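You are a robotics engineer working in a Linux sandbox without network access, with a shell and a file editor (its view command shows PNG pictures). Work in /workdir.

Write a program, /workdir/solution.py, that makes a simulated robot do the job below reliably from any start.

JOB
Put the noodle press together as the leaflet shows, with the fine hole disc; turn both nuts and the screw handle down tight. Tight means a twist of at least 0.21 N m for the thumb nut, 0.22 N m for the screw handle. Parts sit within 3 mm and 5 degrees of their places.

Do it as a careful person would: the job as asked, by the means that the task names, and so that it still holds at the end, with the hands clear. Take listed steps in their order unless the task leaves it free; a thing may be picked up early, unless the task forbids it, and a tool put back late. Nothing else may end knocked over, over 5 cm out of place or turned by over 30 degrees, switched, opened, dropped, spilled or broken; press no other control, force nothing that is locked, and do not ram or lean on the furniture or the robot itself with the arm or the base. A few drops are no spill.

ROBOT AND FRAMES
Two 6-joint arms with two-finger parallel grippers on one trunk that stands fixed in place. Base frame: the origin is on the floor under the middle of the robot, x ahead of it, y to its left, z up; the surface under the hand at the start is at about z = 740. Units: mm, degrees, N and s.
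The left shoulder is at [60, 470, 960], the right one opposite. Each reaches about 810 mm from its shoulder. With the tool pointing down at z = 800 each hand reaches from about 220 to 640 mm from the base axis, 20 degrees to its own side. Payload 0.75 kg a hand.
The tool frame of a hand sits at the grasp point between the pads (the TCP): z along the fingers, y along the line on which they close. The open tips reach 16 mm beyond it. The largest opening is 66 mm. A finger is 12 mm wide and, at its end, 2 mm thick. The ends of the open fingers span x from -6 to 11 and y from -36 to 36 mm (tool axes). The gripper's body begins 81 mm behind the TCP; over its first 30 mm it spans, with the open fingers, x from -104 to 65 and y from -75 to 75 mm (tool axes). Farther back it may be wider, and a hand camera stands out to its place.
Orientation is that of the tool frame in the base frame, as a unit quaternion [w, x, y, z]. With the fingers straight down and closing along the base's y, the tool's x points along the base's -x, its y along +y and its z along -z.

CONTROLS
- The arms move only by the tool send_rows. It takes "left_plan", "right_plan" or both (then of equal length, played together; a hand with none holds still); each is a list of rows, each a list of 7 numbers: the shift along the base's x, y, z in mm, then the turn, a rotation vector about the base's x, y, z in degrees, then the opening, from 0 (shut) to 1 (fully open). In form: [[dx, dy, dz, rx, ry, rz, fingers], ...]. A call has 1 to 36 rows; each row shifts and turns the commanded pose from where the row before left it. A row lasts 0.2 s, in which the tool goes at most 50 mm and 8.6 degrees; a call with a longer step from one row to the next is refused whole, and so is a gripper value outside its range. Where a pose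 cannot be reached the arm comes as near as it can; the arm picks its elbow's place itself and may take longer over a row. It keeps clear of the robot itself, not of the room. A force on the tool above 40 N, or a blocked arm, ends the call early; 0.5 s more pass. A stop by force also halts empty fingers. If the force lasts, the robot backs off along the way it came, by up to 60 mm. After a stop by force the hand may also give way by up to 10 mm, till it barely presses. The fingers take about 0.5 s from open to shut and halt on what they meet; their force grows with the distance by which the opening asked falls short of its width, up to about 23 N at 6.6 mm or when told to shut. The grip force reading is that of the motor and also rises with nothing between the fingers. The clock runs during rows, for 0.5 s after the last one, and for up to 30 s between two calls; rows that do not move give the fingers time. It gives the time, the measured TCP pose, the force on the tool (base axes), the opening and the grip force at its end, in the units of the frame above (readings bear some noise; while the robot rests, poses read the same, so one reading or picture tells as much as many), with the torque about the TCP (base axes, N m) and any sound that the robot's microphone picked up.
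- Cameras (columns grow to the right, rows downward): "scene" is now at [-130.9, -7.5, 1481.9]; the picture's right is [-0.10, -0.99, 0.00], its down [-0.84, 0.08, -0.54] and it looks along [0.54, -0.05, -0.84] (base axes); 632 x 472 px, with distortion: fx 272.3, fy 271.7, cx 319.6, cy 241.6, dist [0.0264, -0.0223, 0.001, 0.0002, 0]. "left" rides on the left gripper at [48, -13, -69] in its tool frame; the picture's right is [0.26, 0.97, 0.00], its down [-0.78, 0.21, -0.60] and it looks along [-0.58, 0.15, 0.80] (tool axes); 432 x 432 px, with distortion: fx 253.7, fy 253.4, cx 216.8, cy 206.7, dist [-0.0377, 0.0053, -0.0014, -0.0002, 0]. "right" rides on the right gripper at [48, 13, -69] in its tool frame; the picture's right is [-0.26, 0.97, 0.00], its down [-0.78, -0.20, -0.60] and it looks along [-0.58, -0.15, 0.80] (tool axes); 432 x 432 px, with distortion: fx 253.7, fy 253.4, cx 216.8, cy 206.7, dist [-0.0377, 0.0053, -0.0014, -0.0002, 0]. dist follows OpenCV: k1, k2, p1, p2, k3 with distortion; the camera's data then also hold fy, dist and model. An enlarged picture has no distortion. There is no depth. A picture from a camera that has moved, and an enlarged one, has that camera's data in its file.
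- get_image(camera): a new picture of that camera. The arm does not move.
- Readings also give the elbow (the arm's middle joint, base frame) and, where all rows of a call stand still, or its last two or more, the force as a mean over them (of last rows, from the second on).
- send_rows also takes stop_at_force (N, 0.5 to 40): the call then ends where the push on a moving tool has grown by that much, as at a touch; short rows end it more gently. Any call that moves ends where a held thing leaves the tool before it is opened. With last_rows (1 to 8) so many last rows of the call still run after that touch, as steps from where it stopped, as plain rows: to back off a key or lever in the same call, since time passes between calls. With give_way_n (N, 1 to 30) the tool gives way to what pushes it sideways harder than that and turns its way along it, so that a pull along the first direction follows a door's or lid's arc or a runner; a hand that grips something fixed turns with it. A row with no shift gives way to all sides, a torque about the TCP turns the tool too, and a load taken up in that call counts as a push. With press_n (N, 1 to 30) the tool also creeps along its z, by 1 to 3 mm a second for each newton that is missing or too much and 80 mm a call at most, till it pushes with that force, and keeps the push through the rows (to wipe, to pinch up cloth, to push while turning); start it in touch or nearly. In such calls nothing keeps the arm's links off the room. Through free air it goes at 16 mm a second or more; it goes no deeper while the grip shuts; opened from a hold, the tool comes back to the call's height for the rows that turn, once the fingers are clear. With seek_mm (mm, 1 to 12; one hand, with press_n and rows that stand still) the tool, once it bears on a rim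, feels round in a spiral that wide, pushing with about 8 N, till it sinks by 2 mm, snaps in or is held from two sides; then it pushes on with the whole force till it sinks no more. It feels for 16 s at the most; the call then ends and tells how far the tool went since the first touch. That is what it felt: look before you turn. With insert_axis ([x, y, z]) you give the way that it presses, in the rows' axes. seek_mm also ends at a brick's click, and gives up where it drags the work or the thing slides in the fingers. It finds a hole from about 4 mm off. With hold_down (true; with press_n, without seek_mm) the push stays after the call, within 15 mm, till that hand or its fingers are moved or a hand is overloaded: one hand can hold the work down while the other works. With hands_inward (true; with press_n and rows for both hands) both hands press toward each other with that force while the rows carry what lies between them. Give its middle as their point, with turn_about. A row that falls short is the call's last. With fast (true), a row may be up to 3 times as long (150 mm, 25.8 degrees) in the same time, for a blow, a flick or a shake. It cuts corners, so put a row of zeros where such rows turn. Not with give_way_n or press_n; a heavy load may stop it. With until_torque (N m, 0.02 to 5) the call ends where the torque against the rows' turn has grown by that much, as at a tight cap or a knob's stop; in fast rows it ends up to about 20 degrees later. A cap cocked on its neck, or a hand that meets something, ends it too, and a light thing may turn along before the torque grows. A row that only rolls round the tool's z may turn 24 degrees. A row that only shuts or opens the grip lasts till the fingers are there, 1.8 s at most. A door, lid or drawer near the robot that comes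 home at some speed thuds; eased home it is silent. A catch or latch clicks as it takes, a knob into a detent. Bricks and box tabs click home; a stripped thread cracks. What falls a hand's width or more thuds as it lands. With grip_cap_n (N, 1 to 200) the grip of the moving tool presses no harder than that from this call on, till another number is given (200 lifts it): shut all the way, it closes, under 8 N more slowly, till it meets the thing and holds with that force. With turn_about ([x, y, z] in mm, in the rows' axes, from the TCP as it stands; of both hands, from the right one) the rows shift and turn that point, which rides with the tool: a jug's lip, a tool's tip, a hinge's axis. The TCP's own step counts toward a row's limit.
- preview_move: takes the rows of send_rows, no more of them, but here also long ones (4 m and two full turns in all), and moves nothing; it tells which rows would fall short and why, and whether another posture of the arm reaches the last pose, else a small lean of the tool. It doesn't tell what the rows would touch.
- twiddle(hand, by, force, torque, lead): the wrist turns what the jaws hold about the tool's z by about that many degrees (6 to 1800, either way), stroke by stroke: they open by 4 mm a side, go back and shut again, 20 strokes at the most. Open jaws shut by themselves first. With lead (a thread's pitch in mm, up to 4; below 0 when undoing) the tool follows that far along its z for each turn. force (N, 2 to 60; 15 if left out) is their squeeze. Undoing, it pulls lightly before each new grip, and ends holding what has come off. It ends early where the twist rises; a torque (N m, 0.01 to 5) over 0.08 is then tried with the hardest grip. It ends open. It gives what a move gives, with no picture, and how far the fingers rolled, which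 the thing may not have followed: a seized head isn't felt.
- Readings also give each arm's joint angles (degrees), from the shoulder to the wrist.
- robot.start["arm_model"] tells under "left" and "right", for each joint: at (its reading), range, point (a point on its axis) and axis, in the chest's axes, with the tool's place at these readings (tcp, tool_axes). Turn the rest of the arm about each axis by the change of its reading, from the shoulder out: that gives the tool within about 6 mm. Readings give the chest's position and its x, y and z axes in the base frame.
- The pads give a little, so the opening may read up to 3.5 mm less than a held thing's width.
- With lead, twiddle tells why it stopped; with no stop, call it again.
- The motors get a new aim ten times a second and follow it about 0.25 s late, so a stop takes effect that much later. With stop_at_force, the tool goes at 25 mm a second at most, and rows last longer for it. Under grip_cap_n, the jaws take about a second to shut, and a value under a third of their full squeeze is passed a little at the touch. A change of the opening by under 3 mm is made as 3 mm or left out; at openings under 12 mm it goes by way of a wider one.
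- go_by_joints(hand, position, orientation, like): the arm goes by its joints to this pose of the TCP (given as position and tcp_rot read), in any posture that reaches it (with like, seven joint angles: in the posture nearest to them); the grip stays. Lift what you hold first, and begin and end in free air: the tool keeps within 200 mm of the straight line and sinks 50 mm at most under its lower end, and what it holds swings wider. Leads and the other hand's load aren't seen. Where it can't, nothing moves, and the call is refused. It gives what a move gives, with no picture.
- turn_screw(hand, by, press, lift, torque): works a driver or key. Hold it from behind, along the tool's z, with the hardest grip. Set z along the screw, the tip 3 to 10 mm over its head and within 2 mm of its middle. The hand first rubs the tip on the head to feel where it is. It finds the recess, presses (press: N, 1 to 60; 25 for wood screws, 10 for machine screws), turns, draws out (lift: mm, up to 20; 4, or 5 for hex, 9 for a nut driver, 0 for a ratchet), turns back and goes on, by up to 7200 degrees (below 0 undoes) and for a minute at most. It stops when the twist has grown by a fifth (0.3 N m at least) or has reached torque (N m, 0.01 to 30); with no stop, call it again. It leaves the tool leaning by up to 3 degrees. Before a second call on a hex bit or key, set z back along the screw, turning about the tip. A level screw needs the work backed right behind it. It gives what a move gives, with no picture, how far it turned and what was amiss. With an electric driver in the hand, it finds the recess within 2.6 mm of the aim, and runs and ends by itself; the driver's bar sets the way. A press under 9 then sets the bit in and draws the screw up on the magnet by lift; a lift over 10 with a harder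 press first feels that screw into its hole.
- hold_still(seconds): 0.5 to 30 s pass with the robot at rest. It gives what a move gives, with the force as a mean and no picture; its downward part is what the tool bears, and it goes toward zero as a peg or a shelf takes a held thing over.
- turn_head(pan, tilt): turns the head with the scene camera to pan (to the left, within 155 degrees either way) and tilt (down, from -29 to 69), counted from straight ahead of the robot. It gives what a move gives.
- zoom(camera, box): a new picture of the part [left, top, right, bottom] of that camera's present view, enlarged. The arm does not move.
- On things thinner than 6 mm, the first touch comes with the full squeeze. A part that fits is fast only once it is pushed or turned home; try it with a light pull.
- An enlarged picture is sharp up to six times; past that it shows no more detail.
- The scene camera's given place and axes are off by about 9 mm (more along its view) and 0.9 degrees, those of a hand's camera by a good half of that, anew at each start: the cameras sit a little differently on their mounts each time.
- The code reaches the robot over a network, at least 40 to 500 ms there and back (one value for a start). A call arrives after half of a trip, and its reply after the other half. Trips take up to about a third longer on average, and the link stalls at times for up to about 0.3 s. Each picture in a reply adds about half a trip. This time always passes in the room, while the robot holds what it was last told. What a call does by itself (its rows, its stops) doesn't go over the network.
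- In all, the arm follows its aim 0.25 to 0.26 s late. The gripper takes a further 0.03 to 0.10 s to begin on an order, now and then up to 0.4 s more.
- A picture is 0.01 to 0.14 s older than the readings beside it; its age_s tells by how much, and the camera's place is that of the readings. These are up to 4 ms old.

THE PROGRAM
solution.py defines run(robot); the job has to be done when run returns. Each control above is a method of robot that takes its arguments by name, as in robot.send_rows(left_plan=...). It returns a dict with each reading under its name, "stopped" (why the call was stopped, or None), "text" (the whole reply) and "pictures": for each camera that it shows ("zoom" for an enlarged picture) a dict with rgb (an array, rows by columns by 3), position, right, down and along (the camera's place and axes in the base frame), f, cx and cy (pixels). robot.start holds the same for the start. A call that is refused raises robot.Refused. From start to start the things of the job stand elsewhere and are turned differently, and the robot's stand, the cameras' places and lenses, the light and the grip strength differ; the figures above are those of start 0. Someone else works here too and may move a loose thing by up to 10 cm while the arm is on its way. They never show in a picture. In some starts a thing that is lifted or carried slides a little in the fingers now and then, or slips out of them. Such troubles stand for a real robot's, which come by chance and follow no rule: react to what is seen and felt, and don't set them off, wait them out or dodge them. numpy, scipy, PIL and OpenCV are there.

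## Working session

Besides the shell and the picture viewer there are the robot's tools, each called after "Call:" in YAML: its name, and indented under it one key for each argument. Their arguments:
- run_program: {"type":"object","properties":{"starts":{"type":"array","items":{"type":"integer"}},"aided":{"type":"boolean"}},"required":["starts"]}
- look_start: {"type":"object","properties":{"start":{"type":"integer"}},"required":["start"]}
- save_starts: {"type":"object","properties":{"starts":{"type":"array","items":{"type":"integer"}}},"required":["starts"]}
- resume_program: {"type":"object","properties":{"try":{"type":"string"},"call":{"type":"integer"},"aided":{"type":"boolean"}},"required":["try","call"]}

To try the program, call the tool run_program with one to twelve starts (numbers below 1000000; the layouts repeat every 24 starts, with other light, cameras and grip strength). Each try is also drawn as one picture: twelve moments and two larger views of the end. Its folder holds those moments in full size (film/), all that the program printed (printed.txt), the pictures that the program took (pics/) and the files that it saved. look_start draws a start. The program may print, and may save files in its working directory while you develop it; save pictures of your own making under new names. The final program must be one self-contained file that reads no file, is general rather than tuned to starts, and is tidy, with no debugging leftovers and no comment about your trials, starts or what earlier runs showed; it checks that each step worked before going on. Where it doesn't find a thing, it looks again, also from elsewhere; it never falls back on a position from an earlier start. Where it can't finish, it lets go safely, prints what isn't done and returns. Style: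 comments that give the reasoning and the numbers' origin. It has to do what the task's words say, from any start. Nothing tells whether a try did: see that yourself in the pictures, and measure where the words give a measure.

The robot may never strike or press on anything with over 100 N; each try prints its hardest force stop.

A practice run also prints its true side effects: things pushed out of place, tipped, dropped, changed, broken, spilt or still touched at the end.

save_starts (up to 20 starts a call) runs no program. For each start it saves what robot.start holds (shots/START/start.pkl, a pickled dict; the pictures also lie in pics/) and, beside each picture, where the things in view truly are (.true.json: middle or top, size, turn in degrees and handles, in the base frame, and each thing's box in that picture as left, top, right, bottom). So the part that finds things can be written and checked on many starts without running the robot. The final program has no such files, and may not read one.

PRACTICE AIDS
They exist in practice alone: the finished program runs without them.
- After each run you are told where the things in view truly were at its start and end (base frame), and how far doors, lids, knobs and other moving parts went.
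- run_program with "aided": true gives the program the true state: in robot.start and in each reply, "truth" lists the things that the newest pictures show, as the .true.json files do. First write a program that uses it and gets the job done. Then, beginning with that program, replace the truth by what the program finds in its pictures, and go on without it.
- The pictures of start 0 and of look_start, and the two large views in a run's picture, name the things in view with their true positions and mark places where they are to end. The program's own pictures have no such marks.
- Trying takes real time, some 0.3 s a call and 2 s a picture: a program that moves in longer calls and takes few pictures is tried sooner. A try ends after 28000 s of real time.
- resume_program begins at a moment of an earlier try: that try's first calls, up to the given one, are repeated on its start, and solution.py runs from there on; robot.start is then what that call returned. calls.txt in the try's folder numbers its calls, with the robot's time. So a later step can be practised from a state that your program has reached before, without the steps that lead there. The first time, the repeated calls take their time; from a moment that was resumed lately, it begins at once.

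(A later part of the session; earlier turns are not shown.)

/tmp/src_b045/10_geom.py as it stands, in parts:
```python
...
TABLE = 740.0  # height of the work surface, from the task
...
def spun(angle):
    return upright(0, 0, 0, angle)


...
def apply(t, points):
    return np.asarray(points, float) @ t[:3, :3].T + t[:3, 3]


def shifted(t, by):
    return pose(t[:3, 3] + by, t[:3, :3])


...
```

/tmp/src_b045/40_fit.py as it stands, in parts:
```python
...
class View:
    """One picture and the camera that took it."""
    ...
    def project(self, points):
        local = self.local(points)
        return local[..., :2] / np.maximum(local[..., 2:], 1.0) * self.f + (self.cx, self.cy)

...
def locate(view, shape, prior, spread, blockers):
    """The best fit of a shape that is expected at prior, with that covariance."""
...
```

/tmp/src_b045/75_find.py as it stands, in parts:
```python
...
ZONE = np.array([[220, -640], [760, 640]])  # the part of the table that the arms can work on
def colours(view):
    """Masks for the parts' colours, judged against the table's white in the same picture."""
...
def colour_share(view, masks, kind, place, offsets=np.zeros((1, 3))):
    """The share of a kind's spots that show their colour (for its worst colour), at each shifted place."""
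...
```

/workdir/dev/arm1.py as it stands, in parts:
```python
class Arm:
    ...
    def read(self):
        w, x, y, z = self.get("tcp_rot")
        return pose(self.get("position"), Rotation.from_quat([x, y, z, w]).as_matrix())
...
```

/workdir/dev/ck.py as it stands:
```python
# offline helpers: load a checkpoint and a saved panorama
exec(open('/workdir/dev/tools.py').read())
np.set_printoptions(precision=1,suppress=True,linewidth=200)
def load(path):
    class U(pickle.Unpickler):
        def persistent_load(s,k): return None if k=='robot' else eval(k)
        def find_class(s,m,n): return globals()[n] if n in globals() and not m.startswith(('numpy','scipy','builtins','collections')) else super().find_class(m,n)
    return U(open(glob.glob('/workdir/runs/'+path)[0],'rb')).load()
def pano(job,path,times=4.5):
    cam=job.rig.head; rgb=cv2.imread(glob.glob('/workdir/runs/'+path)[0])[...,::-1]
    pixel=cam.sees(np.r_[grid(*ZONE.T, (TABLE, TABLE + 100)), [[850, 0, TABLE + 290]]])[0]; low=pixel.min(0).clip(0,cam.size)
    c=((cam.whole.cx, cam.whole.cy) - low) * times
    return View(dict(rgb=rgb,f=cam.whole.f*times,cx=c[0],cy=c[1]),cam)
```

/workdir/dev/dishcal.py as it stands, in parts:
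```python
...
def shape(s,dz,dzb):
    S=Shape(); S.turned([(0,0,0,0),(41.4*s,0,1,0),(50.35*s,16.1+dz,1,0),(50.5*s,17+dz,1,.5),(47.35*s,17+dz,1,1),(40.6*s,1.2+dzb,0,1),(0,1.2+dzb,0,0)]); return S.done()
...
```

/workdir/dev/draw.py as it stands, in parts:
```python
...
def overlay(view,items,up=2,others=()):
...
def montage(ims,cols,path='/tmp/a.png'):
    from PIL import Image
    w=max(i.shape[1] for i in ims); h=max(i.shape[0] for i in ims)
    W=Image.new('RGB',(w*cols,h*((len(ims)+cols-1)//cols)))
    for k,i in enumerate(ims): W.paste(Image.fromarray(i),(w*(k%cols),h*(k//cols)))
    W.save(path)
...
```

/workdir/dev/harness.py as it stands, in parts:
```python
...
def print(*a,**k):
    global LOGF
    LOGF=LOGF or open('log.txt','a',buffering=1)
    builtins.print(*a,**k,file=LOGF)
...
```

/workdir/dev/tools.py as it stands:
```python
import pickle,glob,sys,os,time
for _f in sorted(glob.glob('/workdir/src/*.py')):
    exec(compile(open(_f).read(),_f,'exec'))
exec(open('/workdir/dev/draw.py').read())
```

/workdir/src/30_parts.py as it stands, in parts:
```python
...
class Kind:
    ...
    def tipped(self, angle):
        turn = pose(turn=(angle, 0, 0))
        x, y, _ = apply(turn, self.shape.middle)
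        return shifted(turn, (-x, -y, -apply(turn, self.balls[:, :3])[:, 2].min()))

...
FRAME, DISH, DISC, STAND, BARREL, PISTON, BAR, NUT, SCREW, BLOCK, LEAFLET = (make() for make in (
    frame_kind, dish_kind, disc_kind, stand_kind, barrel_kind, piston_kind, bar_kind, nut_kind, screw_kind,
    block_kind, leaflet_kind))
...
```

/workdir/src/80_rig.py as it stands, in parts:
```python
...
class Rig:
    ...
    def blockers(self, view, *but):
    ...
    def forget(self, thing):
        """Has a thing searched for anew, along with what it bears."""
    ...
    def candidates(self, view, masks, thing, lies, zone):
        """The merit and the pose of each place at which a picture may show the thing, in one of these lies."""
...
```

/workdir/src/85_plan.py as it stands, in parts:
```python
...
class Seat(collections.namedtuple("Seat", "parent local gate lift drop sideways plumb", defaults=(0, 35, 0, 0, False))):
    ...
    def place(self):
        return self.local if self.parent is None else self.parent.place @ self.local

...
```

View /tmp/a.png

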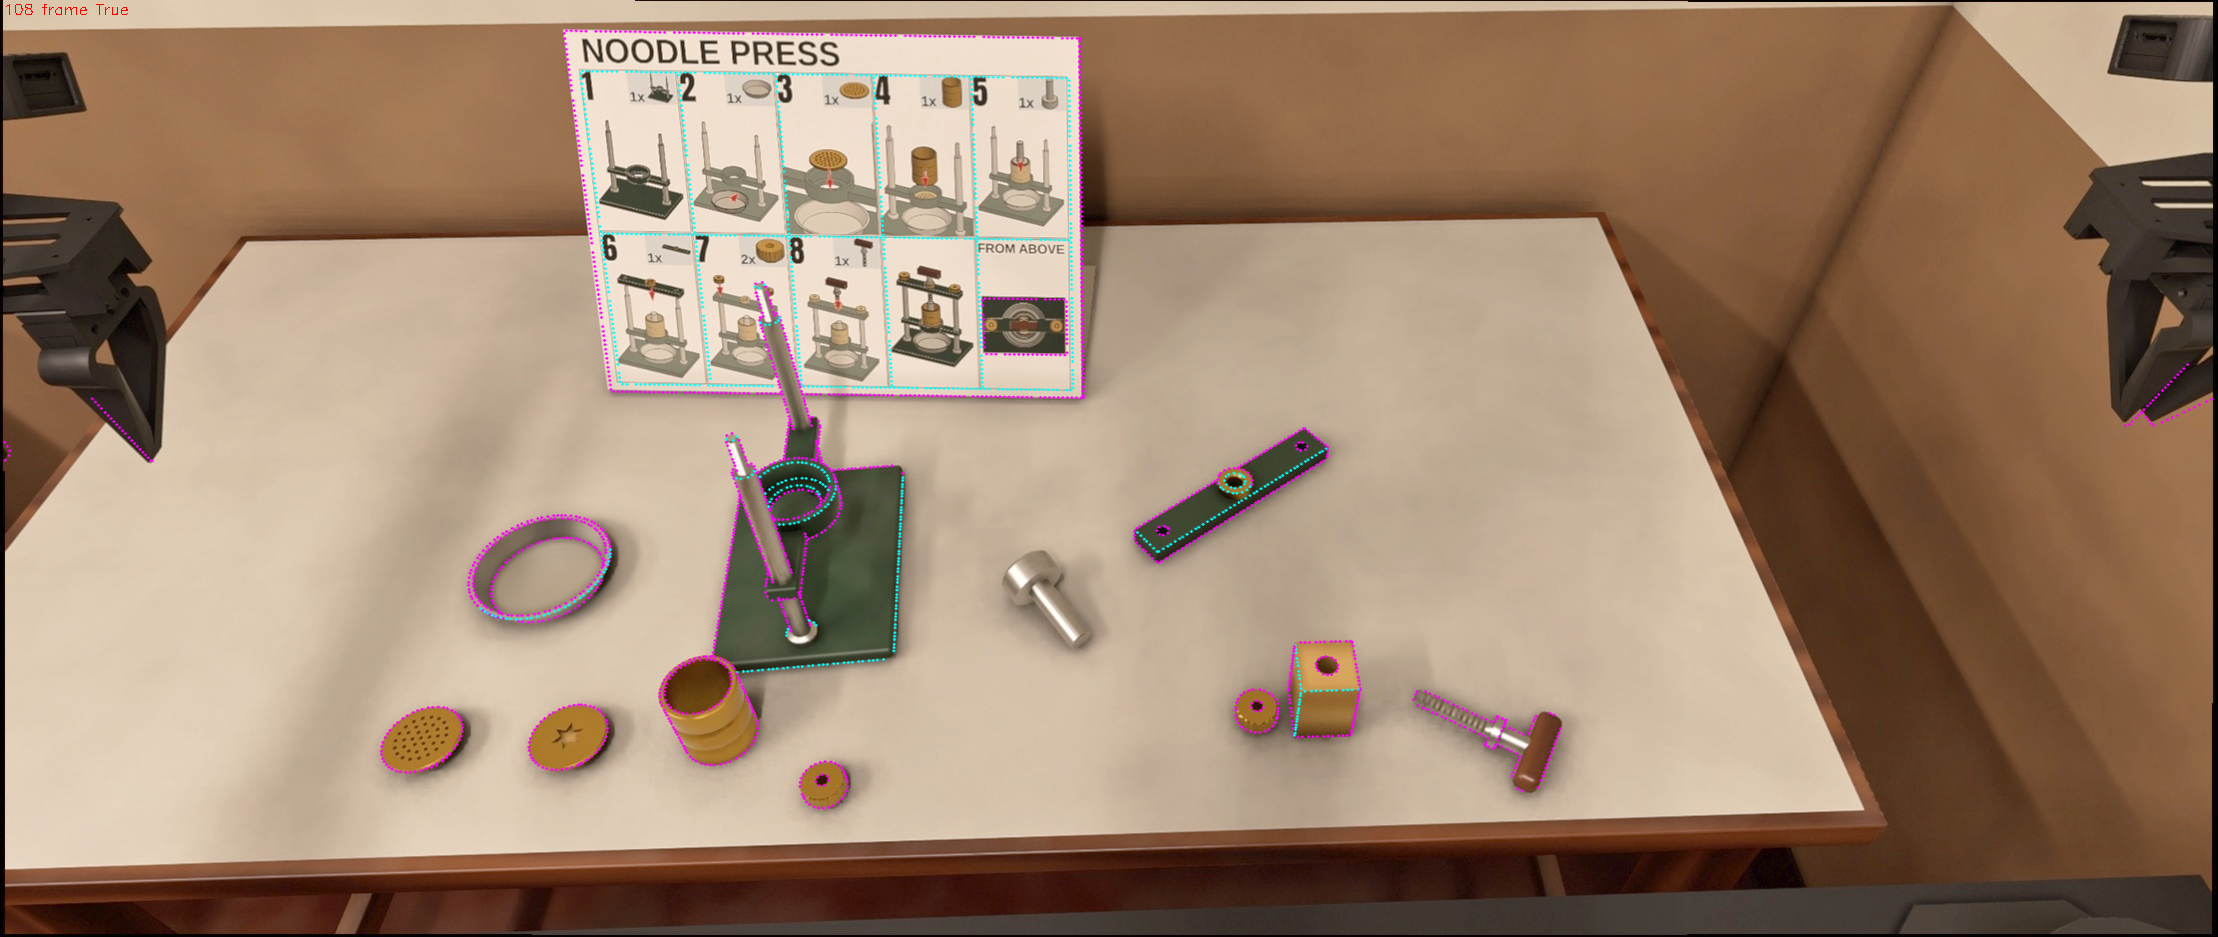

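```bash
cd /workdir; cat src/30_parts* | sed -n 1,236p
```

```text
# ---------------------------------------------------------------- the things of the job (sizes measured in pictures)

def can(r, z0, z1, x=0.0, wall=np.inf):
    """A block of bulk, for keeping clear: centre, half sizes, corner radius, wall thickness."""
    return x, 0, (z0 + z1) / 2, 0, 0, (z1 - z0) / 2, r, wall


def slab(low, high):
    return (*np.add(low, high) / 2, *np.subtract(high, low) / 2, 0, np.inf)


def ring_of(r, z, count=8, x=0.0):
    angle = np.arange(count) * 2 * np.pi / count
    return np.c_[x + r * np.cos(angle), r * np.sin(angle), np.full(count, z)]


def grid(xs, ys, zs):
    return np.array(list(itertools.product(xs, ys, zs)), float)


class Kind:
    """A kind of thing: its edges, its bulk, spots that show its colour, the turn after which it looks the same
    (0 for a round thing), how it lies on the table, by how many degrees it may lie tipped after a fall, and
    the colours that it shows when upside down, if these are others."""

    def __init__(self, name, shape, bulk, spots, period=0, rest=pose(), falls=(), underside=()):
        self.name, self.shape, self.period, self.rest = name, shape.done(), period, rest
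        self.spots, self.underside = list(spots.items()), underside or list(spots.items())
        self.bulk = np.array(bulk, float)
        self.balls = np.vstack([self._skin(*block) for block in self.bulk])
        self.lies = [spun(yaw) @ rest for yaw in range(0, max(period, 1), 6)]
        self.fallen = [spun(yaw) @ self.tipped(angle) for angle in falls
                       for yaw in (range(0, 360, 10) if angle < 180 else range(0, max(period, 1), 6))]

    def tipped(self, angle):
        turn = pose(turn=(angle, 0, 0))
        x, y, _ = apply(turn, self.shape.middle)
        return shifted(turn, (-x, -y, -apply(turn, self.balls[:, :3])[:, 2].min()))

    @staticmethod
    def _skin(x, y, z, hx, hy, hz, r, _):
        """Points (as balls of no radius) on the outside of one block."""
        def steps(half):
            return np.linspace(-half, half, int(half / 9) + 2)
        if r:
            points = np.vstack([ring_of(r, h, int(r / 3) + 6) for h in steps(hz)])
        else:
            points = grid(steps(hx), steps(hy), steps(hz))
        return np.c_[points + (x, y, z), np.zeros(len(points))]

    def lying(self, x, y, yaw=0.0):
        return upright(x, y, TABLE, yaw) @ self.rest


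BASE_TOP, LEDGE, RING_TOP, BAR_SEAT, NUT_SEAT, BOSS_TOP, STUD_TOP = 14.0, 75.0, 90.0, 190.0, 204.0, 212.0, 220.0
STUD = 75.0  # from the frame's middle to a post
STAND_TOP = 12.0  # each disc is laid out on a stand
HANDLE = (0, 0, 90)  # the middle of the screw's handle, from its tip


def frame_kind():
    s, bulk = Shape(), [slab((-95, -65, 0), (95, 65, BASE_TOP)), can(33, 70, RING_TOP, wall=5)]
    s.box((-95, -65, -1), (95, 65, BASE_TOP), 5.5, bottom=0.5)
    for x in (-STUD, STUD):
        s.rod((x, 0, 21), (x, 0, 190), 7)
        s.rod((x, 0, 191), (x, 0, 218), 3.7, 0.6, 2.5)
        s.turned([(11, 12, 0, 0), (11, 18, 0.3, 0), (7, 20, 0, 0), (7, 190, 1, 0.3), (3.6, 190, 0, 0),
                  (3.6, 219, 0, 0), (3.3, STUD_TOP, 1, 0.3), (0, STUD_TOP, 0, 0)], (x, 0))
        near, far = sorted(np.sign(x) * np.array([31, 86]))
        s.box((near, -11, 70), (far, 11, 82), 2)
        bulk += [can(7, 12, 190, x), can(4, 190, STUD_TOP, x), can(11, 12, 18, x), slab((near, -11, 70), (far, 11, 82))]
    s.turned([(19, 70, 1, 0), (33, 70, 1, 0), (33, RING_TOP, 1, 0.5), (28.4, RING_TOP, 1, 0.5), (26.3, LEDGE, 0, 0.3),
              (19, LEDGE, 1, 0.3)], closed=True)
    s.rod((0, 0, 70), (0, 0, RING_TOP), 33)
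    return Kind("frame", s, bulk, {"green": grid((-85, -45, 0, 45, 85), (-55, -30, 30, 55), [BASE_TOP])}, 180)


def dish_kind():
    s = Shape()
    s.turned([(0, 0, 0, 0), (41.9, 0, 1, 0), (51, 15.2, 1, 0), (51.15, 16.1, 1, 0.5), (47.95, 16.1, 1, 1),
              (41.1, 0.2, 0, 1), (0, 0.2, 0, 0)])
    bulk = [can(51, 0, 17, wall=9), *(can(r, 0, 0.5) for r in (8, 22, 36))]  # its wall, and its floor in rings
    return Kind("dish", s, bulk, {"grey": np.r_[ring_of(44, 9, 12), ring_of(20, 1)]})


def disc_kind():
    s = Shape(1.0)
    s.turned([(0, 0, 0, 0), (23.7, 0, 1, 0), (25.5, 1.8, 1, 0), (25.5, 2.4, 1, 0), (24.9, 3, 1, 0), (0, 3, 0, 0)])
    return Kind("disc", s, [can(25.5, 0, 3)], {"brass": ring_of(21.5, 3, 12)})


def stand_kind():
    s = Shape()
    s.turned([(0, 0, 0, 0), (15, 0, 1, 0), (15, STAND_TOP, 1, 0), (0, STAND_TOP, 0, 0)])
    return Kind("stand", s, [can(15, 0, STAND_TOP)], {})


def barrel_kind():
    s = Shape()
    s.turned([(21.5, 0, 1, 0), (24, 0, 1, 0), (25, 1, 1, 0), (25, 58.5, 1, 0), (23.5, 60, 1, 0), (21.5, 60, 1, 1)],
             closed=True)
    s.rod((0, 0, 2), (0, 0, 58), 25)
    return Kind("barrel", s, [can(25, 0, 60, wall=3.5)], {"brass": np.r_[ring_of(20, 8), ring_of(20, 28)]},
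                falls=[90])


def piston_kind():
    s = Shape(1.0)
    # Its bright side mirrors the table, so its lower edge may not show.
    s.turned([(0, 0, 0, 0), (19.9, 0, 0.3, 0), (20.9, 1, 0.3, 0), (20.9, 19, 1, 1), (19.9, 20, 1, 0), (8.9, 20, 0, 0.4),
              (8.9, 74, 1, 0), (7.9, 75, 1, 0.3), (0, 75, 0, 0)])
    s.rod((0, 0, 2), (0, 0, 18), 20.9)
    s.rod((0, 0, 20), (0, 0, 73), 8.9)
    return Kind("piston", s, [can(20.9, 0, 20), can(8.9, 20, 75)],
                {"grey": np.r_[ring_of(16, 10), grid((0,), (0,), (35, 45, 55, 65))]}, falls=[90, 102])


def bar_kind():
    s = Shape()
    s.box((-92, -15, 0), (92, 15, 14), 0.2, top=0.3, bottom=0.6)
    for x in (-STUD, STUD):
        s.circle((x, 0), 4.75, 14, (0, 1), (-1, 0), 1, 1)
    for x, r in ((-STUD, 4.75), (0, 6.4), (STUD, 4.75)):
        s.circle((x, 0), r, 0, (0, -1), (-1, 0), 1, 1)
    s.turned([(14, 14, 0, 1), (14, 22, 1, 0.3), (8.4, 22, 1, 0.5), (6.4, 20, 0, 0), (0, 20, 0, 0)])
    s.rod((0, 0, 15), (0, 0, 21), 14)
    paint = grid((-86, -60, -45, -30, 30, 45, 60, 86), (-8, 8), (8,))
    return Kind("bar", s, [slab((-92, -15, 0), (92, 15, 14)), can(14, 14, 22)], {"green": paint, "brass": ring_of(11, 22, 6)},
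                180, falls=[180], underside=[("green", paint), ("green", ring_of(10, 0, 6))])


def nut_kind():
    s = Shape(0.8)
    # The rim is scalloped, so the hole's sharp edge counts for more.
    s.turned([(4.3, 0, 2, 2), (9, 0, 0.2, 0.5), (9, 4, 0, 0.5), (13.6, 4, 0.6, 0), (14.83, 5.2, 0.6, 0),
              (14.83, 14.6, 0.6, 0), (13.6, 16, 0.6, 0), (4.3, 16, 2, 2)], closed=True, ribs=18)
    s.rod((0, 0, 5.2), (0, 0, 14.6), 14.9)
    return Kind("nut", s, [can(15, 4, 16), can(9, 0, 4)], {"brass": ring_of(10, 13)}, falls=[90, 180])


def screw_kind():
    s = Shape(1.0)
    s.box((-31, -9, 81), (31, 9, 99), 6)
    s.turned([(0, 0, 0, 0), (4, 0, 1, 0), (5, 1.5, 0, 0), (5, 57, 0, 0), (11, 57, 1, 0.5), (11, 63, 1, 0.5),
              (7, 63, 0, 0.3), (7, 83, 0, 0)])
    s.rod((0, 0, 3), (0, 0, 55), 5.56, 0.6, 4)
    s.rod((0, 0, 57), (0, 0, 63), 11)
    s.rod((0, 0, 63), (0, 0, 81), 7)
    # Lying, it rests on collar and handle, so its tip points 3 degrees up.
    return Kind("screw", s, [can(6, 0, 57), can(11, 57, 63), can(7, 63, 81), slab((-31, -9, 81), (31, 9, 99))],
                {"red": grid((-24, -12, 0, 12, 24), (0,), (87, 93)), "grey": grid((0,), (0,), (10, 25, 40, 60))},
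                360, pose((0, 60, 14.1), (93, 0, 0)))


def block_kind():
    s = Shape()
    s.box((-20, -20, 0), (20, 20, 58), 0.3, top=0.4, sides=0.3)
    s.circle((0, 0), 7.5, 58, (0, 1), (-1, 0), 1, 1)
    return Kind("block", s, [slab((-20, -20, 0), (20, 20, 58))],
                {"brass": np.r_[ring_of(15, 58), ring_of(15, 12)]}, 90)


def leaflet_kind():
    """The leaning board, in its own plane: its rim, the printed grid and the dark view from above."""
    s = Shape(4.0)
    s.box((-210, 0, -2), (210, 302, 0), top=1.0)
    lines = [((x, 7), (x, 271)) for x in np.linspace(-201, 201, 6)] + [((-201, y), (201, y)) for y in (7, 139, 271)]
    patch = [(123.4, 38.7), (196.3, 38.7), (196.3, 87.8), (123.4, 87.8)]
    for weight, edges in ((0.4, lines), (1.0, zip(patch, patch[1:] + patch[:1]))):
        for a, b in edges:
            s.line((*a, 0), (*b, 0), UP, UP, 0, 0, weight)
    return Kind("leaflet", s, [slab((-210, 0, -25), (210, 302, 0))], {"green": grid((130, 142, 178, 190), (44, 82), (0,))},
                360, pose((0, -94, 1), (61, 0, 0)))


FRAME, DISH, DISC, STAND, BARREL, PISTON, BAR, NUT, SCREW, BLOCK, LEAFLET = (make() for make in (
    frame_kind, dish_kind, disc_kind, stand_kind, barrel_kind, piston_kind, bar_kind, nut_kind, screw_kind,
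    block_kind, leaflet_kind))
LEAFLET.lies = [spun(yaw) @ LEAFLET.rest for yaw in range(-120, -59, 2)]  # it faces the robot


# ---------------------------------------------------------------- the gripper (tool axes)

WIDEST, TIP = 66.0, 16.0


def finger_section(z, opening):
    """x range, inner and outer y of a finger at depth z. The fingers are wedges whose tips meet first."""
    back = TIP - z
    inner = opening / 2 - 0.1 + 0.103 * back
    return -1.8 - 0.371 * back, 8.2 + 0.17 * back, inner, inner + 1.9 + 0.447 * back


def lowest_tip(tool, opening):
    low, high, _, outer = finger_section(TIP, opening)
    return apply(tool, grid((low, high), (-outer, outer), [TIP]))[:, 2].min()


@functools.lru_cache(64)
def jaws(opening):
    """The fingers as the hand's camera sees them."""
    s = Shape(0.7)
    for side in (-1, 1):
        def corner(z, which):
            low, high, inner, outer = finger_section(z, opening)
            x, y = ((high - 0.02 * (TIP - z), inner), (low, inner), (high + 0.02 * (TIP - z) - 0.2, outer), (low, outer))[which]
            return x, side * y, z
        inside, outside, front, back = (0, -side, -0.1), (0, side, 0.35), (1, 0, 0.2), (-1, 0, 0.35)
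        s.line(corner(TIP, 0), corner(-29, 0), inside, front)
        s.line(corner(TIP, 1), corner(-39, 1), inside, back)
        s.line(corner(TIP, 2), corner(-19, 2), outside, front)
        s.line(corner(TIP, 0), corner(TIP, 1), inside, UP)
        s.line(corner(TIP, 0), corner(TIP, 2), front, UP)
        s.solid([corner(z, k) for z in (TIP, -52) for k in range(4)])
        s.solid([corner(z, k) for z in (-36, -75) for k in range(4)]
                + [(30, side * y, -52) for y in finger_section(-52, opening)[2:]])
    return s.done()


@functools.lru_cache(64)
def hand_balls(hand, opening):
    """Balls (x, y, z, radius) that fill the fingers, and those that fill the rest of the hand."""
    fingers = []
    for z in (15, 9, 2, -7, -18, -30, -42, -54, -68):
        low, high, inner, outer = finger_section(max(z, -56), opening)
        r = min((outer - inner) / 2, 1 + (TIP - z) / 4)
        high = 29 if z < -45 else high  # near its root the finger bulges toward the camera
        fingers += [(x, side * (inner + outer) / 2, z, r) for side in (-1, 1)
                    for x in np.linspace(low + 0.7 * r, high - 0.7 * r, 3)]
    body = [(x, y, -95, 17) for x in (-21, 11) for y in np.linspace(-62, 62, 8)]
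    body += [(52, 16 if hand == "right" else -16, -93, 17), (32, 0, -98, 14),  # the hand's camera on its stalk
             (-96, 0, -121, 27), (-80, 0, -138, 27), (-50, 0, -135, 20),  # the housing opposite
             (-8, 0, -130, 38), (0, 0, -165, 33), (0, 0, -200, 38)]
    return np.array(fingers), np.array(body, float)
```

```bash
cd /workdir; cat src/55_belief*; cat src/40_fit*; cat /tmp/t1.py
```

```text
# ---------------------------------------------------------------- what is believed, and how surely

class Belief:
    """One Kalman filter over the poses of all things, the cameras' mounts and the arms' errors.

    The readings are some degrees off, so only pictures tie a hand to a part. Every fit of a shape in a picture
    measures the pose between a camera and a thing, and corrects all that has a share in that pose.
    """

    def __init__(self):
        self.nodes, self.spread = [], np.zeros((0, 0))

    def add(self, node, size):
        self.nodes.append(node)
        self.spread = np.pad(self.spread, (0, size))
        return slice(len(self.spread) - size, len(self.spread))

    def rates(self, node, point):
        """How a node's pose, taken about that point, changes with the whole state."""
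        out = np.zeros((6, len(self.spread)))
        while node is not None:
            out[:, node.slots] = lever(point - node.place[:3, 3]) @ node.rates()
            node = node.parent
        return out

    def between(self, node, other):
        """The same for the pose of one node as seen from another, and the covariance of that pose."""
        point = node.place[:3, 3]
        rates = self.rates(node, point) - self.rates(other, point)
        return rates, rates @ self.spread @ rates.T

    def expect(self, node, camera):
        """As between, plus what a fit errs by of itself: 0.1 % of the distance, and 0.3 % along the sight line."""
        rates, spread = self.between(node, camera)
        sight = node.place[:3, 3] - camera.place[:3, 3]
        spread += np.diag(np.square([0.001 * norm(sight)] * 3 + [0.05] * 3))
        spread[:3, :3] += np.outer(sight, sight) * 0.003 ** 2
        return rates, spread

    def take(self, node, camera, fit):
        rates, spread = self.expect(node, camera)
        gain = self.spread @ rates.T @ np.linalg.inv(spread)
        change = gain @ gap(node.place, fit.place)
        self.spread -= gain @ (spread - fit.spread) @ gain.T
        self.spread = (self.spread + self.spread.T) / 2
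        for each in self.nodes:
            each.correct(change[each.slots])


class Node:
    """A pose that is being estimated, relative to its parent (None for the room)."""

    def __init__(self, belief, parent, place, sigma):
        self.belief, self.slots = belief, belief.add(self, len(sigma))
        self.put(parent, place, sigma)

    @property
    def place(self):
        return self.local if self.parent is None else self.parent.place @ self.local

    def rates(self):
        return np.eye(6) if self.parent is None else both_turned(self.parent.place)

    def correct(self, by):
        self.local = nudged(self.local, by)

    def put(self, parent, place, sigma, about=None):
        """Starts afresh at this pose in the room, from now on going with that parent."""
        self.parent, self.local = parent, place if parent is None else inv(parent.place) @ place
        self.belief.spread[self.slots] = self.belief.spread[:, self.slots] = 0
        self.loosen(sigma, about)

    def loosen(self, sigma, about=None):
        """Allows for a move of that size, along and round the axes of about (by default upright, at the node)."""
        about = pose(self.place[:3, 3]) if about is None else about
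        rates = self.rates().T @ lever(self.place[:3, 3] - about[:3, 3]) @ both_turned(about)
        self.belief.spread[self.slots, self.slots] += rates @ np.diag(np.square(sigma)) @ rates.T


def flat(shift, turn=0.0):
    """The spread of something that stands on a level top."""
    return [shift, shift, 0.1, 0.1, 0.1, turn]


class Thing(Node):
    """raised is the height of what it was laid out on; refuted lists places where a near look did not find it."""

    def __init__(self, belief, kind, name=None, raised=0.0):
        self.kind, self.shape, self.name = kind, kind.shape, name or kind.name
        self.raised, self.refuted, self.moved = raised, [], False
        super().__init__(belief, None, pose(), np.zeros(6))

    @property
    def root(self):
        """The lowest thing of the stack that this one belongs to."""
        return self.parent.root if isinstance(self.parent, Thing) else self

    @property
    def stack(self):
        """Itself and all that it bears."""
        return [self] + [thing for node in self.belief.nodes if isinstance(node, Thing) and node.parent is self
                         for thing in node.stack]

    @property
    def upside_down(self):
        """Whether it lies on its top, or is held from below."""
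        return self.local[2, 2] * (1 if isinstance(self.parent, Arm) else -1) > 0.4

    @property
    def toppled(self):
        """Whether it has fallen on its side."""
        return bool(self.kind.fallen) and self.parent is None and abs(self.local[2, 2]) < 0.4

    @property
    def outline(self):
        return apply(self.place, self.kind.balls[:, :3])

    @property
    def middle(self):
        return apply(self.place, self.shape.middle)


class Camera(Node):
    def __init__(self, rig, name, arm, sigma):
        self.rig, self.name, self.arm = rig, name, arm
        picture = rig.last["pictures"][name]
        self.told, self.count = camera_pose(picture), 1
        if arm:
            self.told = inv(arm.read) @ self.told
        super().__init__(rig.belief, arm, arm.place @ self.told if arm else self.told, sigma)
        self.whole = View(picture, self)
        self.size = np.array([self.whole.width, self.whole.height], float)

    def sees(self, points, tool=None):
        """The points' pixels, and which of them are in the picture (with the tool there, if given)."""
        self.whole.place = self.place if tool is None else tool @ self.local
        pixel = self.whole.project(points)
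        return pixel, self.whole.inside(pixel, 6) & (self.whole.local(points)[:, 2] > 30)

    def enlarge(self, low, high):
        picture = self.rig.ask("zoom", camera=self.name, box=[float(v) for v in (*low, *high)])["pictures"]["zoom"]
        if self.arm:
            # The arm creeps, and the picture tells the reading of its own moment, more finely than a call does.
            # The mount that ties the two is the mean over all pictures.
            self.count += 1
            self.told = nudged(self.told, gap(self.told, inv(self.arm.called) @ camera_pose(picture)) / self.count)
            self.arm.note(camera_pose(picture) @ inv(self.told))
        return picture

    def shoot(self, points=None, margin=0.0):
        """A picture, enlarged (which also undistorts it) to show the points with so many mm round them."""
        middle = half = self.size / 2
        if points is not None:
            pixel, shown = self.sees(points)
            if shown.any():
                scale = self.whole.scale(points[shown].mean(0))
                border = margin * scale + 5
                low, high = (pixel.min(0) - border).clip(0, self.size), (pixel.max(0) + border).clip(0, self.size)
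                # It is sharp up to six times; and the shapes are not true enough for over 4.5 pixels a millimetre.
                half = half * min(max(((high - low) / self.size).max(), 1 / 6, scale / 4.5), 1)
                middle = ((low + high) / 2).clip(half, self.size - half)
        return View(self.enlarge(middle - half, middle + half), self)

    def panorama(self, points, times=4.5):
        """One large picture of the points, blended from overlapping enlargements."""
        pixel = self.sees(points)[0]
        low, high = pixel.min(0).clip(0, self.size), pixel.max(0).clip(0, self.size)
        tile = self.size / times
        f, centre = self.whole.f * times, ((self.whole.cx, self.whole.cy) - low) * times
        size = tuple(int(v) for v in (high - low) * times)
        ramps = [np.minimum(np.arange(n), np.arange(n)[::-1]).clip(0, 40) for n in self.size[::-1]]
        feather = np.outer(*ramps).astype(np.float32)[..., None]
        total = np.zeros((*size[::-1], 4), np.float32)
        for corner in itertools.product(*(np.linspace(a, b - t, int((b - a - t) / (0.85 * t)) + 2)
                                          for a, b, t in zip(low, high, tile))):
            picture = self.enlarge(corner, corner + tile)
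            scale = f / picture["f"]
            move = np.c_[np.eye(2) * scale, centre - scale * np.array([picture["cx"], picture["cy"]])]
            left, top = move[:, 2].clip(0).astype(int)
            part = total[top:top + len(feather) + 20, left:left + len(feather[0]) + 20]
            move[:, 2] -= left, top
            part += cv2.warpAffine(np.dstack([picture["rgb"] * feather, feather]), move, part.shape[1::-1])
        total[..., :3] /= np.maximum(total[..., 3:], 1e-3)
        return View(dict(rgb=total[..., :3].astype(np.uint8), f=f, cx=centre[0], cy=centre[1]), self)


# ---------------------------------------------------------------- fitting shapes to pictures

def camera_pose(picture):
    axes = np.array([picture["right"], picture["down"], picture["along"]], float).T
    return pose(picture["position"], Rotation.from_matrix(axes).as_matrix())


class View:
    """One picture and the camera that took it."""

    def __init__(self, picture, camera):
        self.rgb = np.ascontiguousarray(picture["rgb"])
        self.f, self.cx, self.cy = picture["f"], picture["cx"], picture["cy"]
        self.camera, self.place = camera, camera.place
        self.height, self.width = self.rgb.shape[:2]
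        # The root lifts the contrast in the dark green parts to that of the bright ones.
        self.tone = cv2.GaussianBlur(np.sqrt(self.rgb.astype(np.float32) + 6), (0, 0), 0.7)
        self._maps = {}

    @property
    def eye(self):
        return self.place[:3, 3]

    def local(self, points):
        return (np.asarray(points, float) - self.eye) @ self.place[:3, :3]

    def project(self, points):
        local = self.local(points)
        return local[..., :2] / np.maximum(local[..., 2:], 1.0) * self.f + (self.cx, self.cy)

    def rates(self, points, about):
        """How the points' pixels change with a shift, and with a turn about the given point (n x 2 x 6)."""
        local = self.local(points)
        flat = np.concatenate([np.tile(np.eye(2), (len(local), 1, 1)), -(local[:, :2] / local[:, 2:])[..., None]], 2)
        shift = flat @ self.place[:3, :3].T * (self.f / local[:, 2])[:, None, None]
        return np.concatenate([shift, np.radians(np.cross((points - about)[:, None], shift))], 2)

    def scale(self, point):
        """Pixels to a millimetre at that point."""
        return self.f / max(self.local(point)[2], 1.0)

    def inside(self, pixel, margin=3):
        return ((pixel > margin) & (pixel < (self.width - 1 - margin, self.height - 1 - margin))).all(-1)

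    def sample(self, pixel, image=None):
        pixel = np.asarray(pixel, np.float32)
        flat = pixel.reshape(len(pixel), -1, 2)
        out = cv2.remap(self.tone if image is None else image, flat, None, cv2.INTER_LINEAR,
                        borderMode=cv2.BORDER_REPLICATE)
        return out.reshape(*pixel.shape[:-1], -1)

    def edge_maps(self, shrink):
        """Edge strength (0 to 255) for eight directions, in a picture shrunk by that factor."""
        if shrink not in self._maps:
            xx = xy = yy = 0
            for channel in range(3):
                small = cv2.resize(self.tone[..., channel], None, fx=1 / shrink, fy=1 / shrink,
                                   interpolation=cv2.INTER_AREA)
                gx, gy = (cv2.Sobel(small, cv2.CV_32F, *d, ksize=3, scale=1 / 8) for d in ((1, 0), (0, 1)))
                xx, xy, yy = xx + gx * gx, xy + gx * gy, yy + gy * gy
            strength, angle = np.sqrt(xx + yy), np.arctan2(2 * xy, xx - yy)
            del small, gx, gy, xx, xy, yy
            # What stands out from its surroundings counts: soft shadows and busy print do not.
            strength /= strength + 0.12 + cv2.GaussianBlur(strength, (0, 0), 3)
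            maps = self._maps[shrink] = np.empty((8, *angle.shape), np.uint8)
            for k in range(8):
                sharp = strength * np.clip(np.cos(angle - np.float32(k * np.pi / 4)), 0, 1) ** 2
                maps[k] = cv2.GaussianBlur(cv2.dilate(sharp, np.ones((3, 3))) + sharp, (0, 0), 0.6) * 127.5
        return self._maps[shrink]

    def edge_window(self, shrink, low, high):
        """The part of the edge maps between these corners, scaled to 1, with faint edges beyond the picture."""
        maps = self.edge_maps(shrink)
        (left, top), (right, bottom) = np.clip([low, high], 0, maps.shape[:0:-1])
        border = (0, 0), (top - low[1], high[1] - bottom), (left - low[0], high[0] - right)
        return np.pad(maps[:, top:bottom, left:right] / np.float32(255), border, constant_values=0.12)


def hidden(points, eye, blockers):
    """Which points lie behind any of the blockers, each a shape and its pose."""
    out = np.zeros(len(points), bool)
    rays = unit(points - eye)
    for shape, place in blockers:
        centre = apply(place, shape.middle) - eye
        near = ~out & (np.linalg.norm(np.cross(rays, centre), axis=1) < shape.size / 2 + 30)
        if near.any():
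            back = inv(place)
            out[near] = shape.hides(apply(back, points[near]), apply(back, eye))
    return out


class Trace:
    """The samples of a shape that one view shows at a pose."""

    def __init__(self, view, shape, place, blockers=(), spacing=4.0, most=500, whole=False):
        self.view, self.shape = view, shape
        eye = apply(inv(place), view.eye)
        points, weight, out = shape.edges(eye)
        world = apply(place, points)
        which = np.flatnonzero((weight > 0) & (view.local(world)[:, 2] > 20)
                               & (whole | view.inside(view.project(world))))
        stride = max(1.0, spacing / (shape.step * view.scale(apply(place, shape.middle))), len(which) / most / 1.5)
        which = which[np.arange(0, len(which) - 0.5, stride).astype(int)]
        lifted = points[which] + 0.35 * out[which]
        seen = ~shape.hides(lifted, eye)
        seen[seen] = ~hidden(apply(place, lifted[seen]), view.eye, blockers)
        self.which, self.weight = which[seen], weight[which[seen]]
        self.points = points[self.which]

    def __len__(self):
        return len(self.which)

    def pixels(self, place):
        """Pixel, unit normal and pixels a millimetre along the edge, for each sample."""
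        pixel = self.view.project(apply(place, self.points))
        along = self.view.project(apply(place, self.points + 0.1 * self.shape.tangent[self.which])) - pixel
        return pixel, unit(along)[:, ::-1] * (1, -1), np.linalg.norm(along, axis=1) * 10

    def directions(self, place):
        """Which of the eight edge maps each sample belongs to."""
        normal = self.pixels(place)[1]
        return np.round(np.arctan2(normal[:, 1], normal[:, 0]) * 8 / np.pi).astype(int) % 8

    def search(self, place, reach):
        """Keeps, for each sample, the four strongest edges within reach pixels across it."""
        self.start, self.normal, density = self.pixels(place)
        across = np.arange(-reach - 2, reach + 2.1, 0.5)
        length = np.maximum(3.0, self.shape.smear[self.which] * density)
        along = self.normal[:, ::-1] * (1, -1) * length[:, None]
        spots = (self.start[:, None, None] + across[None, :, None, None] * self.normal[:, None, None]
                 + np.linspace(-0.4, 0.4, 5)[None, None, :, None] * along[:, None, None])
        profile = self.view.sample(spots).mean(2)
        slope = np.linalg.norm(profile[:, 3:] - profile[:, :-3], axis=2) / 1.5
        left, mid, right = slope[:, :-2], slope[:, 1:-1], slope[:, 2:]
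        peak = np.where((mid > left) & (mid >= right), mid, 0)
        best = np.argsort(-peak, axis=1)[:, :4]
        left, mid, right, peak = (np.take_along_axis(v, best, 1) for v in (left, mid, right, peak))
        self.offset = across[best + 1] + 0.75 + 0.25 * (left - right) / np.minimum(left - 2 * mid + right, -1e-6)
        # A slope of 0.15 a pixel is about twice the grain; the floor under a peak takes soft shading out.
        peak = np.maximum(peak - np.quantile(slope, 0.3, axis=1)[:, None], 0)
        self.strength = peak ** 2 / (peak ** 2 + 0.15 ** 2) * (0.35 + 0.65 * peak / (peak.max(1, keepdims=True) + 1e-6))

    def misfit(self, place, spread):
        """Distance to the likeliest edge, its weight, and how the distance changes with the pose."""
        world = apply(place, self.points)
        moved = ((self.view.project(world) - self.start) * self.normal).sum(1)
        distance = self.offset - moved[:, None]
        likely = self.strength / (1 + (distance / spread) ** 2) ** 2
        best = likely.argmax(1)[:, None]
        distance, likely = (np.take_along_axis(v, best, 1)[:, 0] for v in (distance, likely))
        return distance, likely, (self.normal[:, None] @ self.view.rates(world, place[:3, 3]))[:, 0]


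class Fit:
    """A fitted pose and its covariance. score is the share of the expected edges that were found, count
    their number, and surprise the squared distance from where it was expected, in standard deviations."""

    def __init__(self, place, spread, score=0.0, count=0, surprise=0.0):
        self.place, self.spread, self.score, self.count, self.surprise = place, spread, score, count, surprise

    @property
    def merit(self):
        return self.score * self.count / (self.count + 8) - 0.003 * self.surprise


def refine(view, shape, place, prior, spread, blockers, reach):
    """Moves a shape from place till its edges lie on the picture's, held to prior by the covariance spread."""
    stiffness = np.linalg.inv(spread)
    for reach in [r for r in (14, 9, 5, 3) if r <= reach] + [2, 2]:
        trace = Trace(view, shape, place, blockers)
        if len(trace) < 6:
            return Fit(prior, spread)
        trace.search(place, reach)
        for width in np.geomspace(0.8 * reach, max(0.8, reach / 3), 4):
            distance, likely, rates = trace.misfit(place, width)
            # Neighbouring samples share their errors, so each counts as good to two pixels only.
            weight = trace.weight * likely / max(2.0, width) ** 2
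            info = stiffness + rates.T @ (rates * weight[:, None])
            place = nudged(place, np.linalg.solve(info, stiffness @ gap(place, prior) + rates.T @ (weight * distance)))
    away = gap(prior, place)
    score = np.average(np.minimum(1, 2 * likely), weights=trace.weight)
    return Fit(place, np.linalg.inv(info), score, len(trace), away @ stiffness @ away)


def slide(view, shape, place, blockers, reach):
    """Slides the shape's edges over the picture by up to reach pixels; gives the best scores and shifts."""
    shrink = int(np.clip(round(shape.size * view.scale(apply(place, shape.middle)) / 130), 1, 3))
    trace = Trace(view, shape, place, blockers, spacing=3 * shrink, most=160)
    if len(trace) < 6:
        return []
    span = int(min(reach, view.width / 2) / shrink) + 1
    spots = ((trace.pixels(place)[0] + 0.5) / shrink).astype(int)
    maps = view.edge_window(shrink, spots.min(0) - span, spots.max(0) + span + 1)
    total = np.zeros((2 * span + 1,) * 2, np.float32)
    for (u, v), direction, weight in zip(spots - spots.min(0), trace.directions(place), trace.weight / trace.weight.sum()):
        total += weight * maps[direction, v:v + 2 * span + 1, u:u + 2 * span + 1]
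    peaks = sorted(np.argwhere(total == cv2.dilate(total, np.ones((5, 5)))), key=lambda p: -total[p[0], p[1]])
    return [(total[v, u], (np.array([u, v]) - span) * shrink) for v, u in peaks[:4]]


def locate(view, shape, prior, spread, blockers):
    """The best fit of a shape that is expected at prior, with that covariance."""
    trace = Trace(view, shape, prior, blockers)
    if len(trace) < 6:
        return Fit(prior, spread)
    rates = view.rates(apply(prior, trace.points), prior[:3, 3])
    mean, root = rates.mean(0), np.linalg.cholesky(spread)
    scatter = mean @ spread @ mean.T + np.eye(2)
    gain = spread @ mean.T @ np.linalg.inv(scatter)
    # Sliding covers the shift in the picture; the greatest change of the outline beyond that needs its own starts.
    _, bends, ways = np.linalg.svd((rates - mean).reshape(-1, 6) @ root / np.sqrt(len(rates)), full_matrices=False)
    starts = []
    for times in (0, -1.6, 1.6) if bends[0] > 3 else (0,):
        place = nudged(prior, times * root @ ways[0])
        for score, shift in slide(view, shape, place, blockers, 4 * np.sqrt(np.trace(scatter)) + 2):
            unlikely = shift @ np.linalg.solve(scatter, shift) + times ** 2
            starts.append((score - 0.002 * unlikely, nudged(place, gain @ shift)))
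    starts.sort(key=lambda start: -start[0])
    fits = [refine(view, shape, place, prior, spread, blockers, 5 + 2 * bends[0])
            for place in [prior] + [place for _, place in starts[:3]]]
    return max(fits, key=lambda fit: fit.merit)


exec(open('/workdir/dev/ck.py').read())
for p in ('045_start147/ck_457.pkl','045_start148/ck_87.pkl','045_start148/ck_260.pkl'):
    job=load(p); rig=job.rig; t=job.piston
    seat=[s for s in job.pending() if s[0] is t][0][1]
    if job.barrel.parent is None: job.barrel.put(job.frame,job.frame.place@pose((0,0,LEDGE+3)),flat(1))
    if '148' in p:
        t.local=turned_about(t.place,apply(t.place,(0,0,15)),16*unit(np.cross(t.place[:3,2],UP)))
    print(p,t.toppled,t.middle,t.place[:3,2],tilt_of(t.place))
    for k in range(4):
        t0=time.time(); m=job.next_move(t,seat)
        if not m: print('  none %.0fs'%(time.time()-t0)); break
        print('  %.0fs'%(time.time()-t0),m.thing.name,m.arm.hand,'cost %.1f'%m.cost,'hold',m.grip.hold[:3,3],'rel tilt %.0f'%(180-tilt_of(m.grip.hold)),'take tilt %.0f'%(180-tilt_of(m.thing.place@m.grip.hold)),'to',m.seat.place[:3,3],'tilt %.0f'%tilt_of(m.seat.place))
        m.thing.put(m.seat.parent,m.seat.place,flat(1))
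        if m.seat.parent: break
```

```bash
cd /workdir; cat > /tmp/t2.py <<'E'
exec(open('/workdir/dev/ck.py').read())
job=load('046_start149/ck_108.pkl'); rig=job.rig; t=job.piston
e=pickle.load(open('/workdir/runs/046_start149/ov/0108.pkl','rb'))
view=View(dict(rgb=cv2.imdecode(e['jpg'],1),f=e['f'],cx=e['cx'],cy=e['cy']),rig.head)
rig.forget(t); rig.ghosts=[]
masks=colours(view)
for lies in (PISTON.lies,PISTON.fallen):
    t0=time.time()
    for m,p in rig.candidates(view,masks,t,lies,ZONE): print('%.2f'%m,apply(p,PISTON.shape.middle),p[:3,2])
    print(time.time()-t0)
print([x for x in e['truth'] if 'piston' in x['name']])
# at truth
for yaw in range(0,360,10):
  for a in (90,102):
    p=shifted(spun(yaw)@PISTON.tipped(a),(450,64,TABLE))
    fit=locate(view,PISTON.shape,p,np.diag(np.square([5,5,9,1,1,4])),rig.blockers(view,t))
    if fit.merit>.45: print(yaw,a,'%.2f'%fit.merit,fit.count,apply(fit.place,PISTON.shape.middle),fit.place[:3,2],colour_share(view,masks,PISTON,fit.place))
E
python3 /tmp/t2.py
```

```text
0.13 [836.5  37.9 771.5] [0. 0. 1.]
0.18 [777.2  41.5 771.5] [0. 0. 1.]
0.12 [706.4 313.6 771.5] [0. 0. 1.]
0.12 [538.2 168.1 771.5] [0. 0. 1.]
0.26 [702.8  65.7 771.5] [0. 0. 1.]
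0.12 [454.3 160.3 771.5] [0. 0. 1.]
0.35 [765.2 435.8 771.5] [0. 0. 1.]
1.1693458557128906
0.21 [890.7  61.5 760.9] [0. 1. 0.]
0.45 [738.8 461.2 758.1] [ 0.3 -0.9 -0.2]
0.35 [716.4  57.3 760.9] [0. 1. 0.]
0.02 [792.6  60.  760.9] [-0.  1.  0.]
0.36 [469.3  77.7 758.1] [-0.8 -0.6 -0.2]
0.48 [775.  473.8 758.1] [ 0.3 -0.9 -0.2]
0.29 [ 322.9 -254.5  760.9] [0.5 0.9 0. ]
0.37 [741.4  58.  760.9] [0.1 1.  0. ]
23.928534030914307
[{'name': 'press piston', 'centre': [452.0, 62.0, 757.0], 'size': [42.0, 42.0, 75.0], 'yaw': 118.0, 'tilt': 103, 'foot_top_z': [720.0, 794.0]}]
```

```bash
cd /workdir; cat > /tmp/t2.py <<'E'
exec(open('/workdir/dev/ck.py').read())
job=load('046_start149/ck_108.pkl'); rig=job.rig; t=job.piston
e=pickle.load(open('/workdir/runs/046_start149/ov/0108.pkl','rb'))
view=View(dict(rgb=cv2.imdecode(e['jpg'],1),f=e['f'],cx=e['cx'],cy=e['cy']),rig.head)
rig.forget(t); rig.ghosts=[]
masks=colours(view)
print(PISTON.shape.middle,PISTON.tipped(102))
res=[]
for yaw in range(0,360,10):
  for a in (90,102):
    p=shifted(spun(yaw)@PISTON.tipped(a),(454,67,TABLE))
    fit=locate(view,PISTON.shape,p,np.diag(np.square([5,5,9,1,1,4])),rig.blockers(view,t))
    res.append((fit.merit,yaw,a,fit))
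res.sort(key=lambda r:-r[0])
ims=[]
for m,yaw,a,fit in res[:4]:
    print(yaw,a,'%.2f'%fit.merit,fit.count,apply(fit.place,PISTON.shape.middle),fit.place[:3,2],colour_share(view,masks,PISTON,fit.place))
    u,v=view.project(apply(fit.place,PISTON.shape.middle)).astype(int)
    v2=View(dict(rgb=view.rgb[v-80:v+80,u-80:u+80],f=view.f,cx=view.cx-u+80,cy=view.cy-v+80),rig.head)
    it=[(PISTON.shape,fit.place)]
    ims.append(overlay(v2,it,4,it))
ims[-1]=overlay(v2,[],4,it)
montage(ims,2)
E
python3 /tmp/t2.py
```

```text
[ 0.   0.  31.5] [[ 1.   0.   0.   0. ]
 [ 0.  -0.2 -1.  30.8]
 [ 0.   1.  -0.2 24.6]
 [ 0.   0.   0.   1. ]]
300 90 0.42 133 [452.6  66.9 758. ] [-0.8 -0.5 -0. ] [0.9]
300 102 0.38 131 [454.2  67.7 756.3] [-0.8 -0.5 -0.2] [0.9]
310 102 0.35 131 [454.7  66.2 758.2] [-0.7 -0.6 -0.2] [0.9]
120 102 0.35 86 [457.4  57.2 763.1] [ 0.9  0.5 -0.2] [0.8]
```

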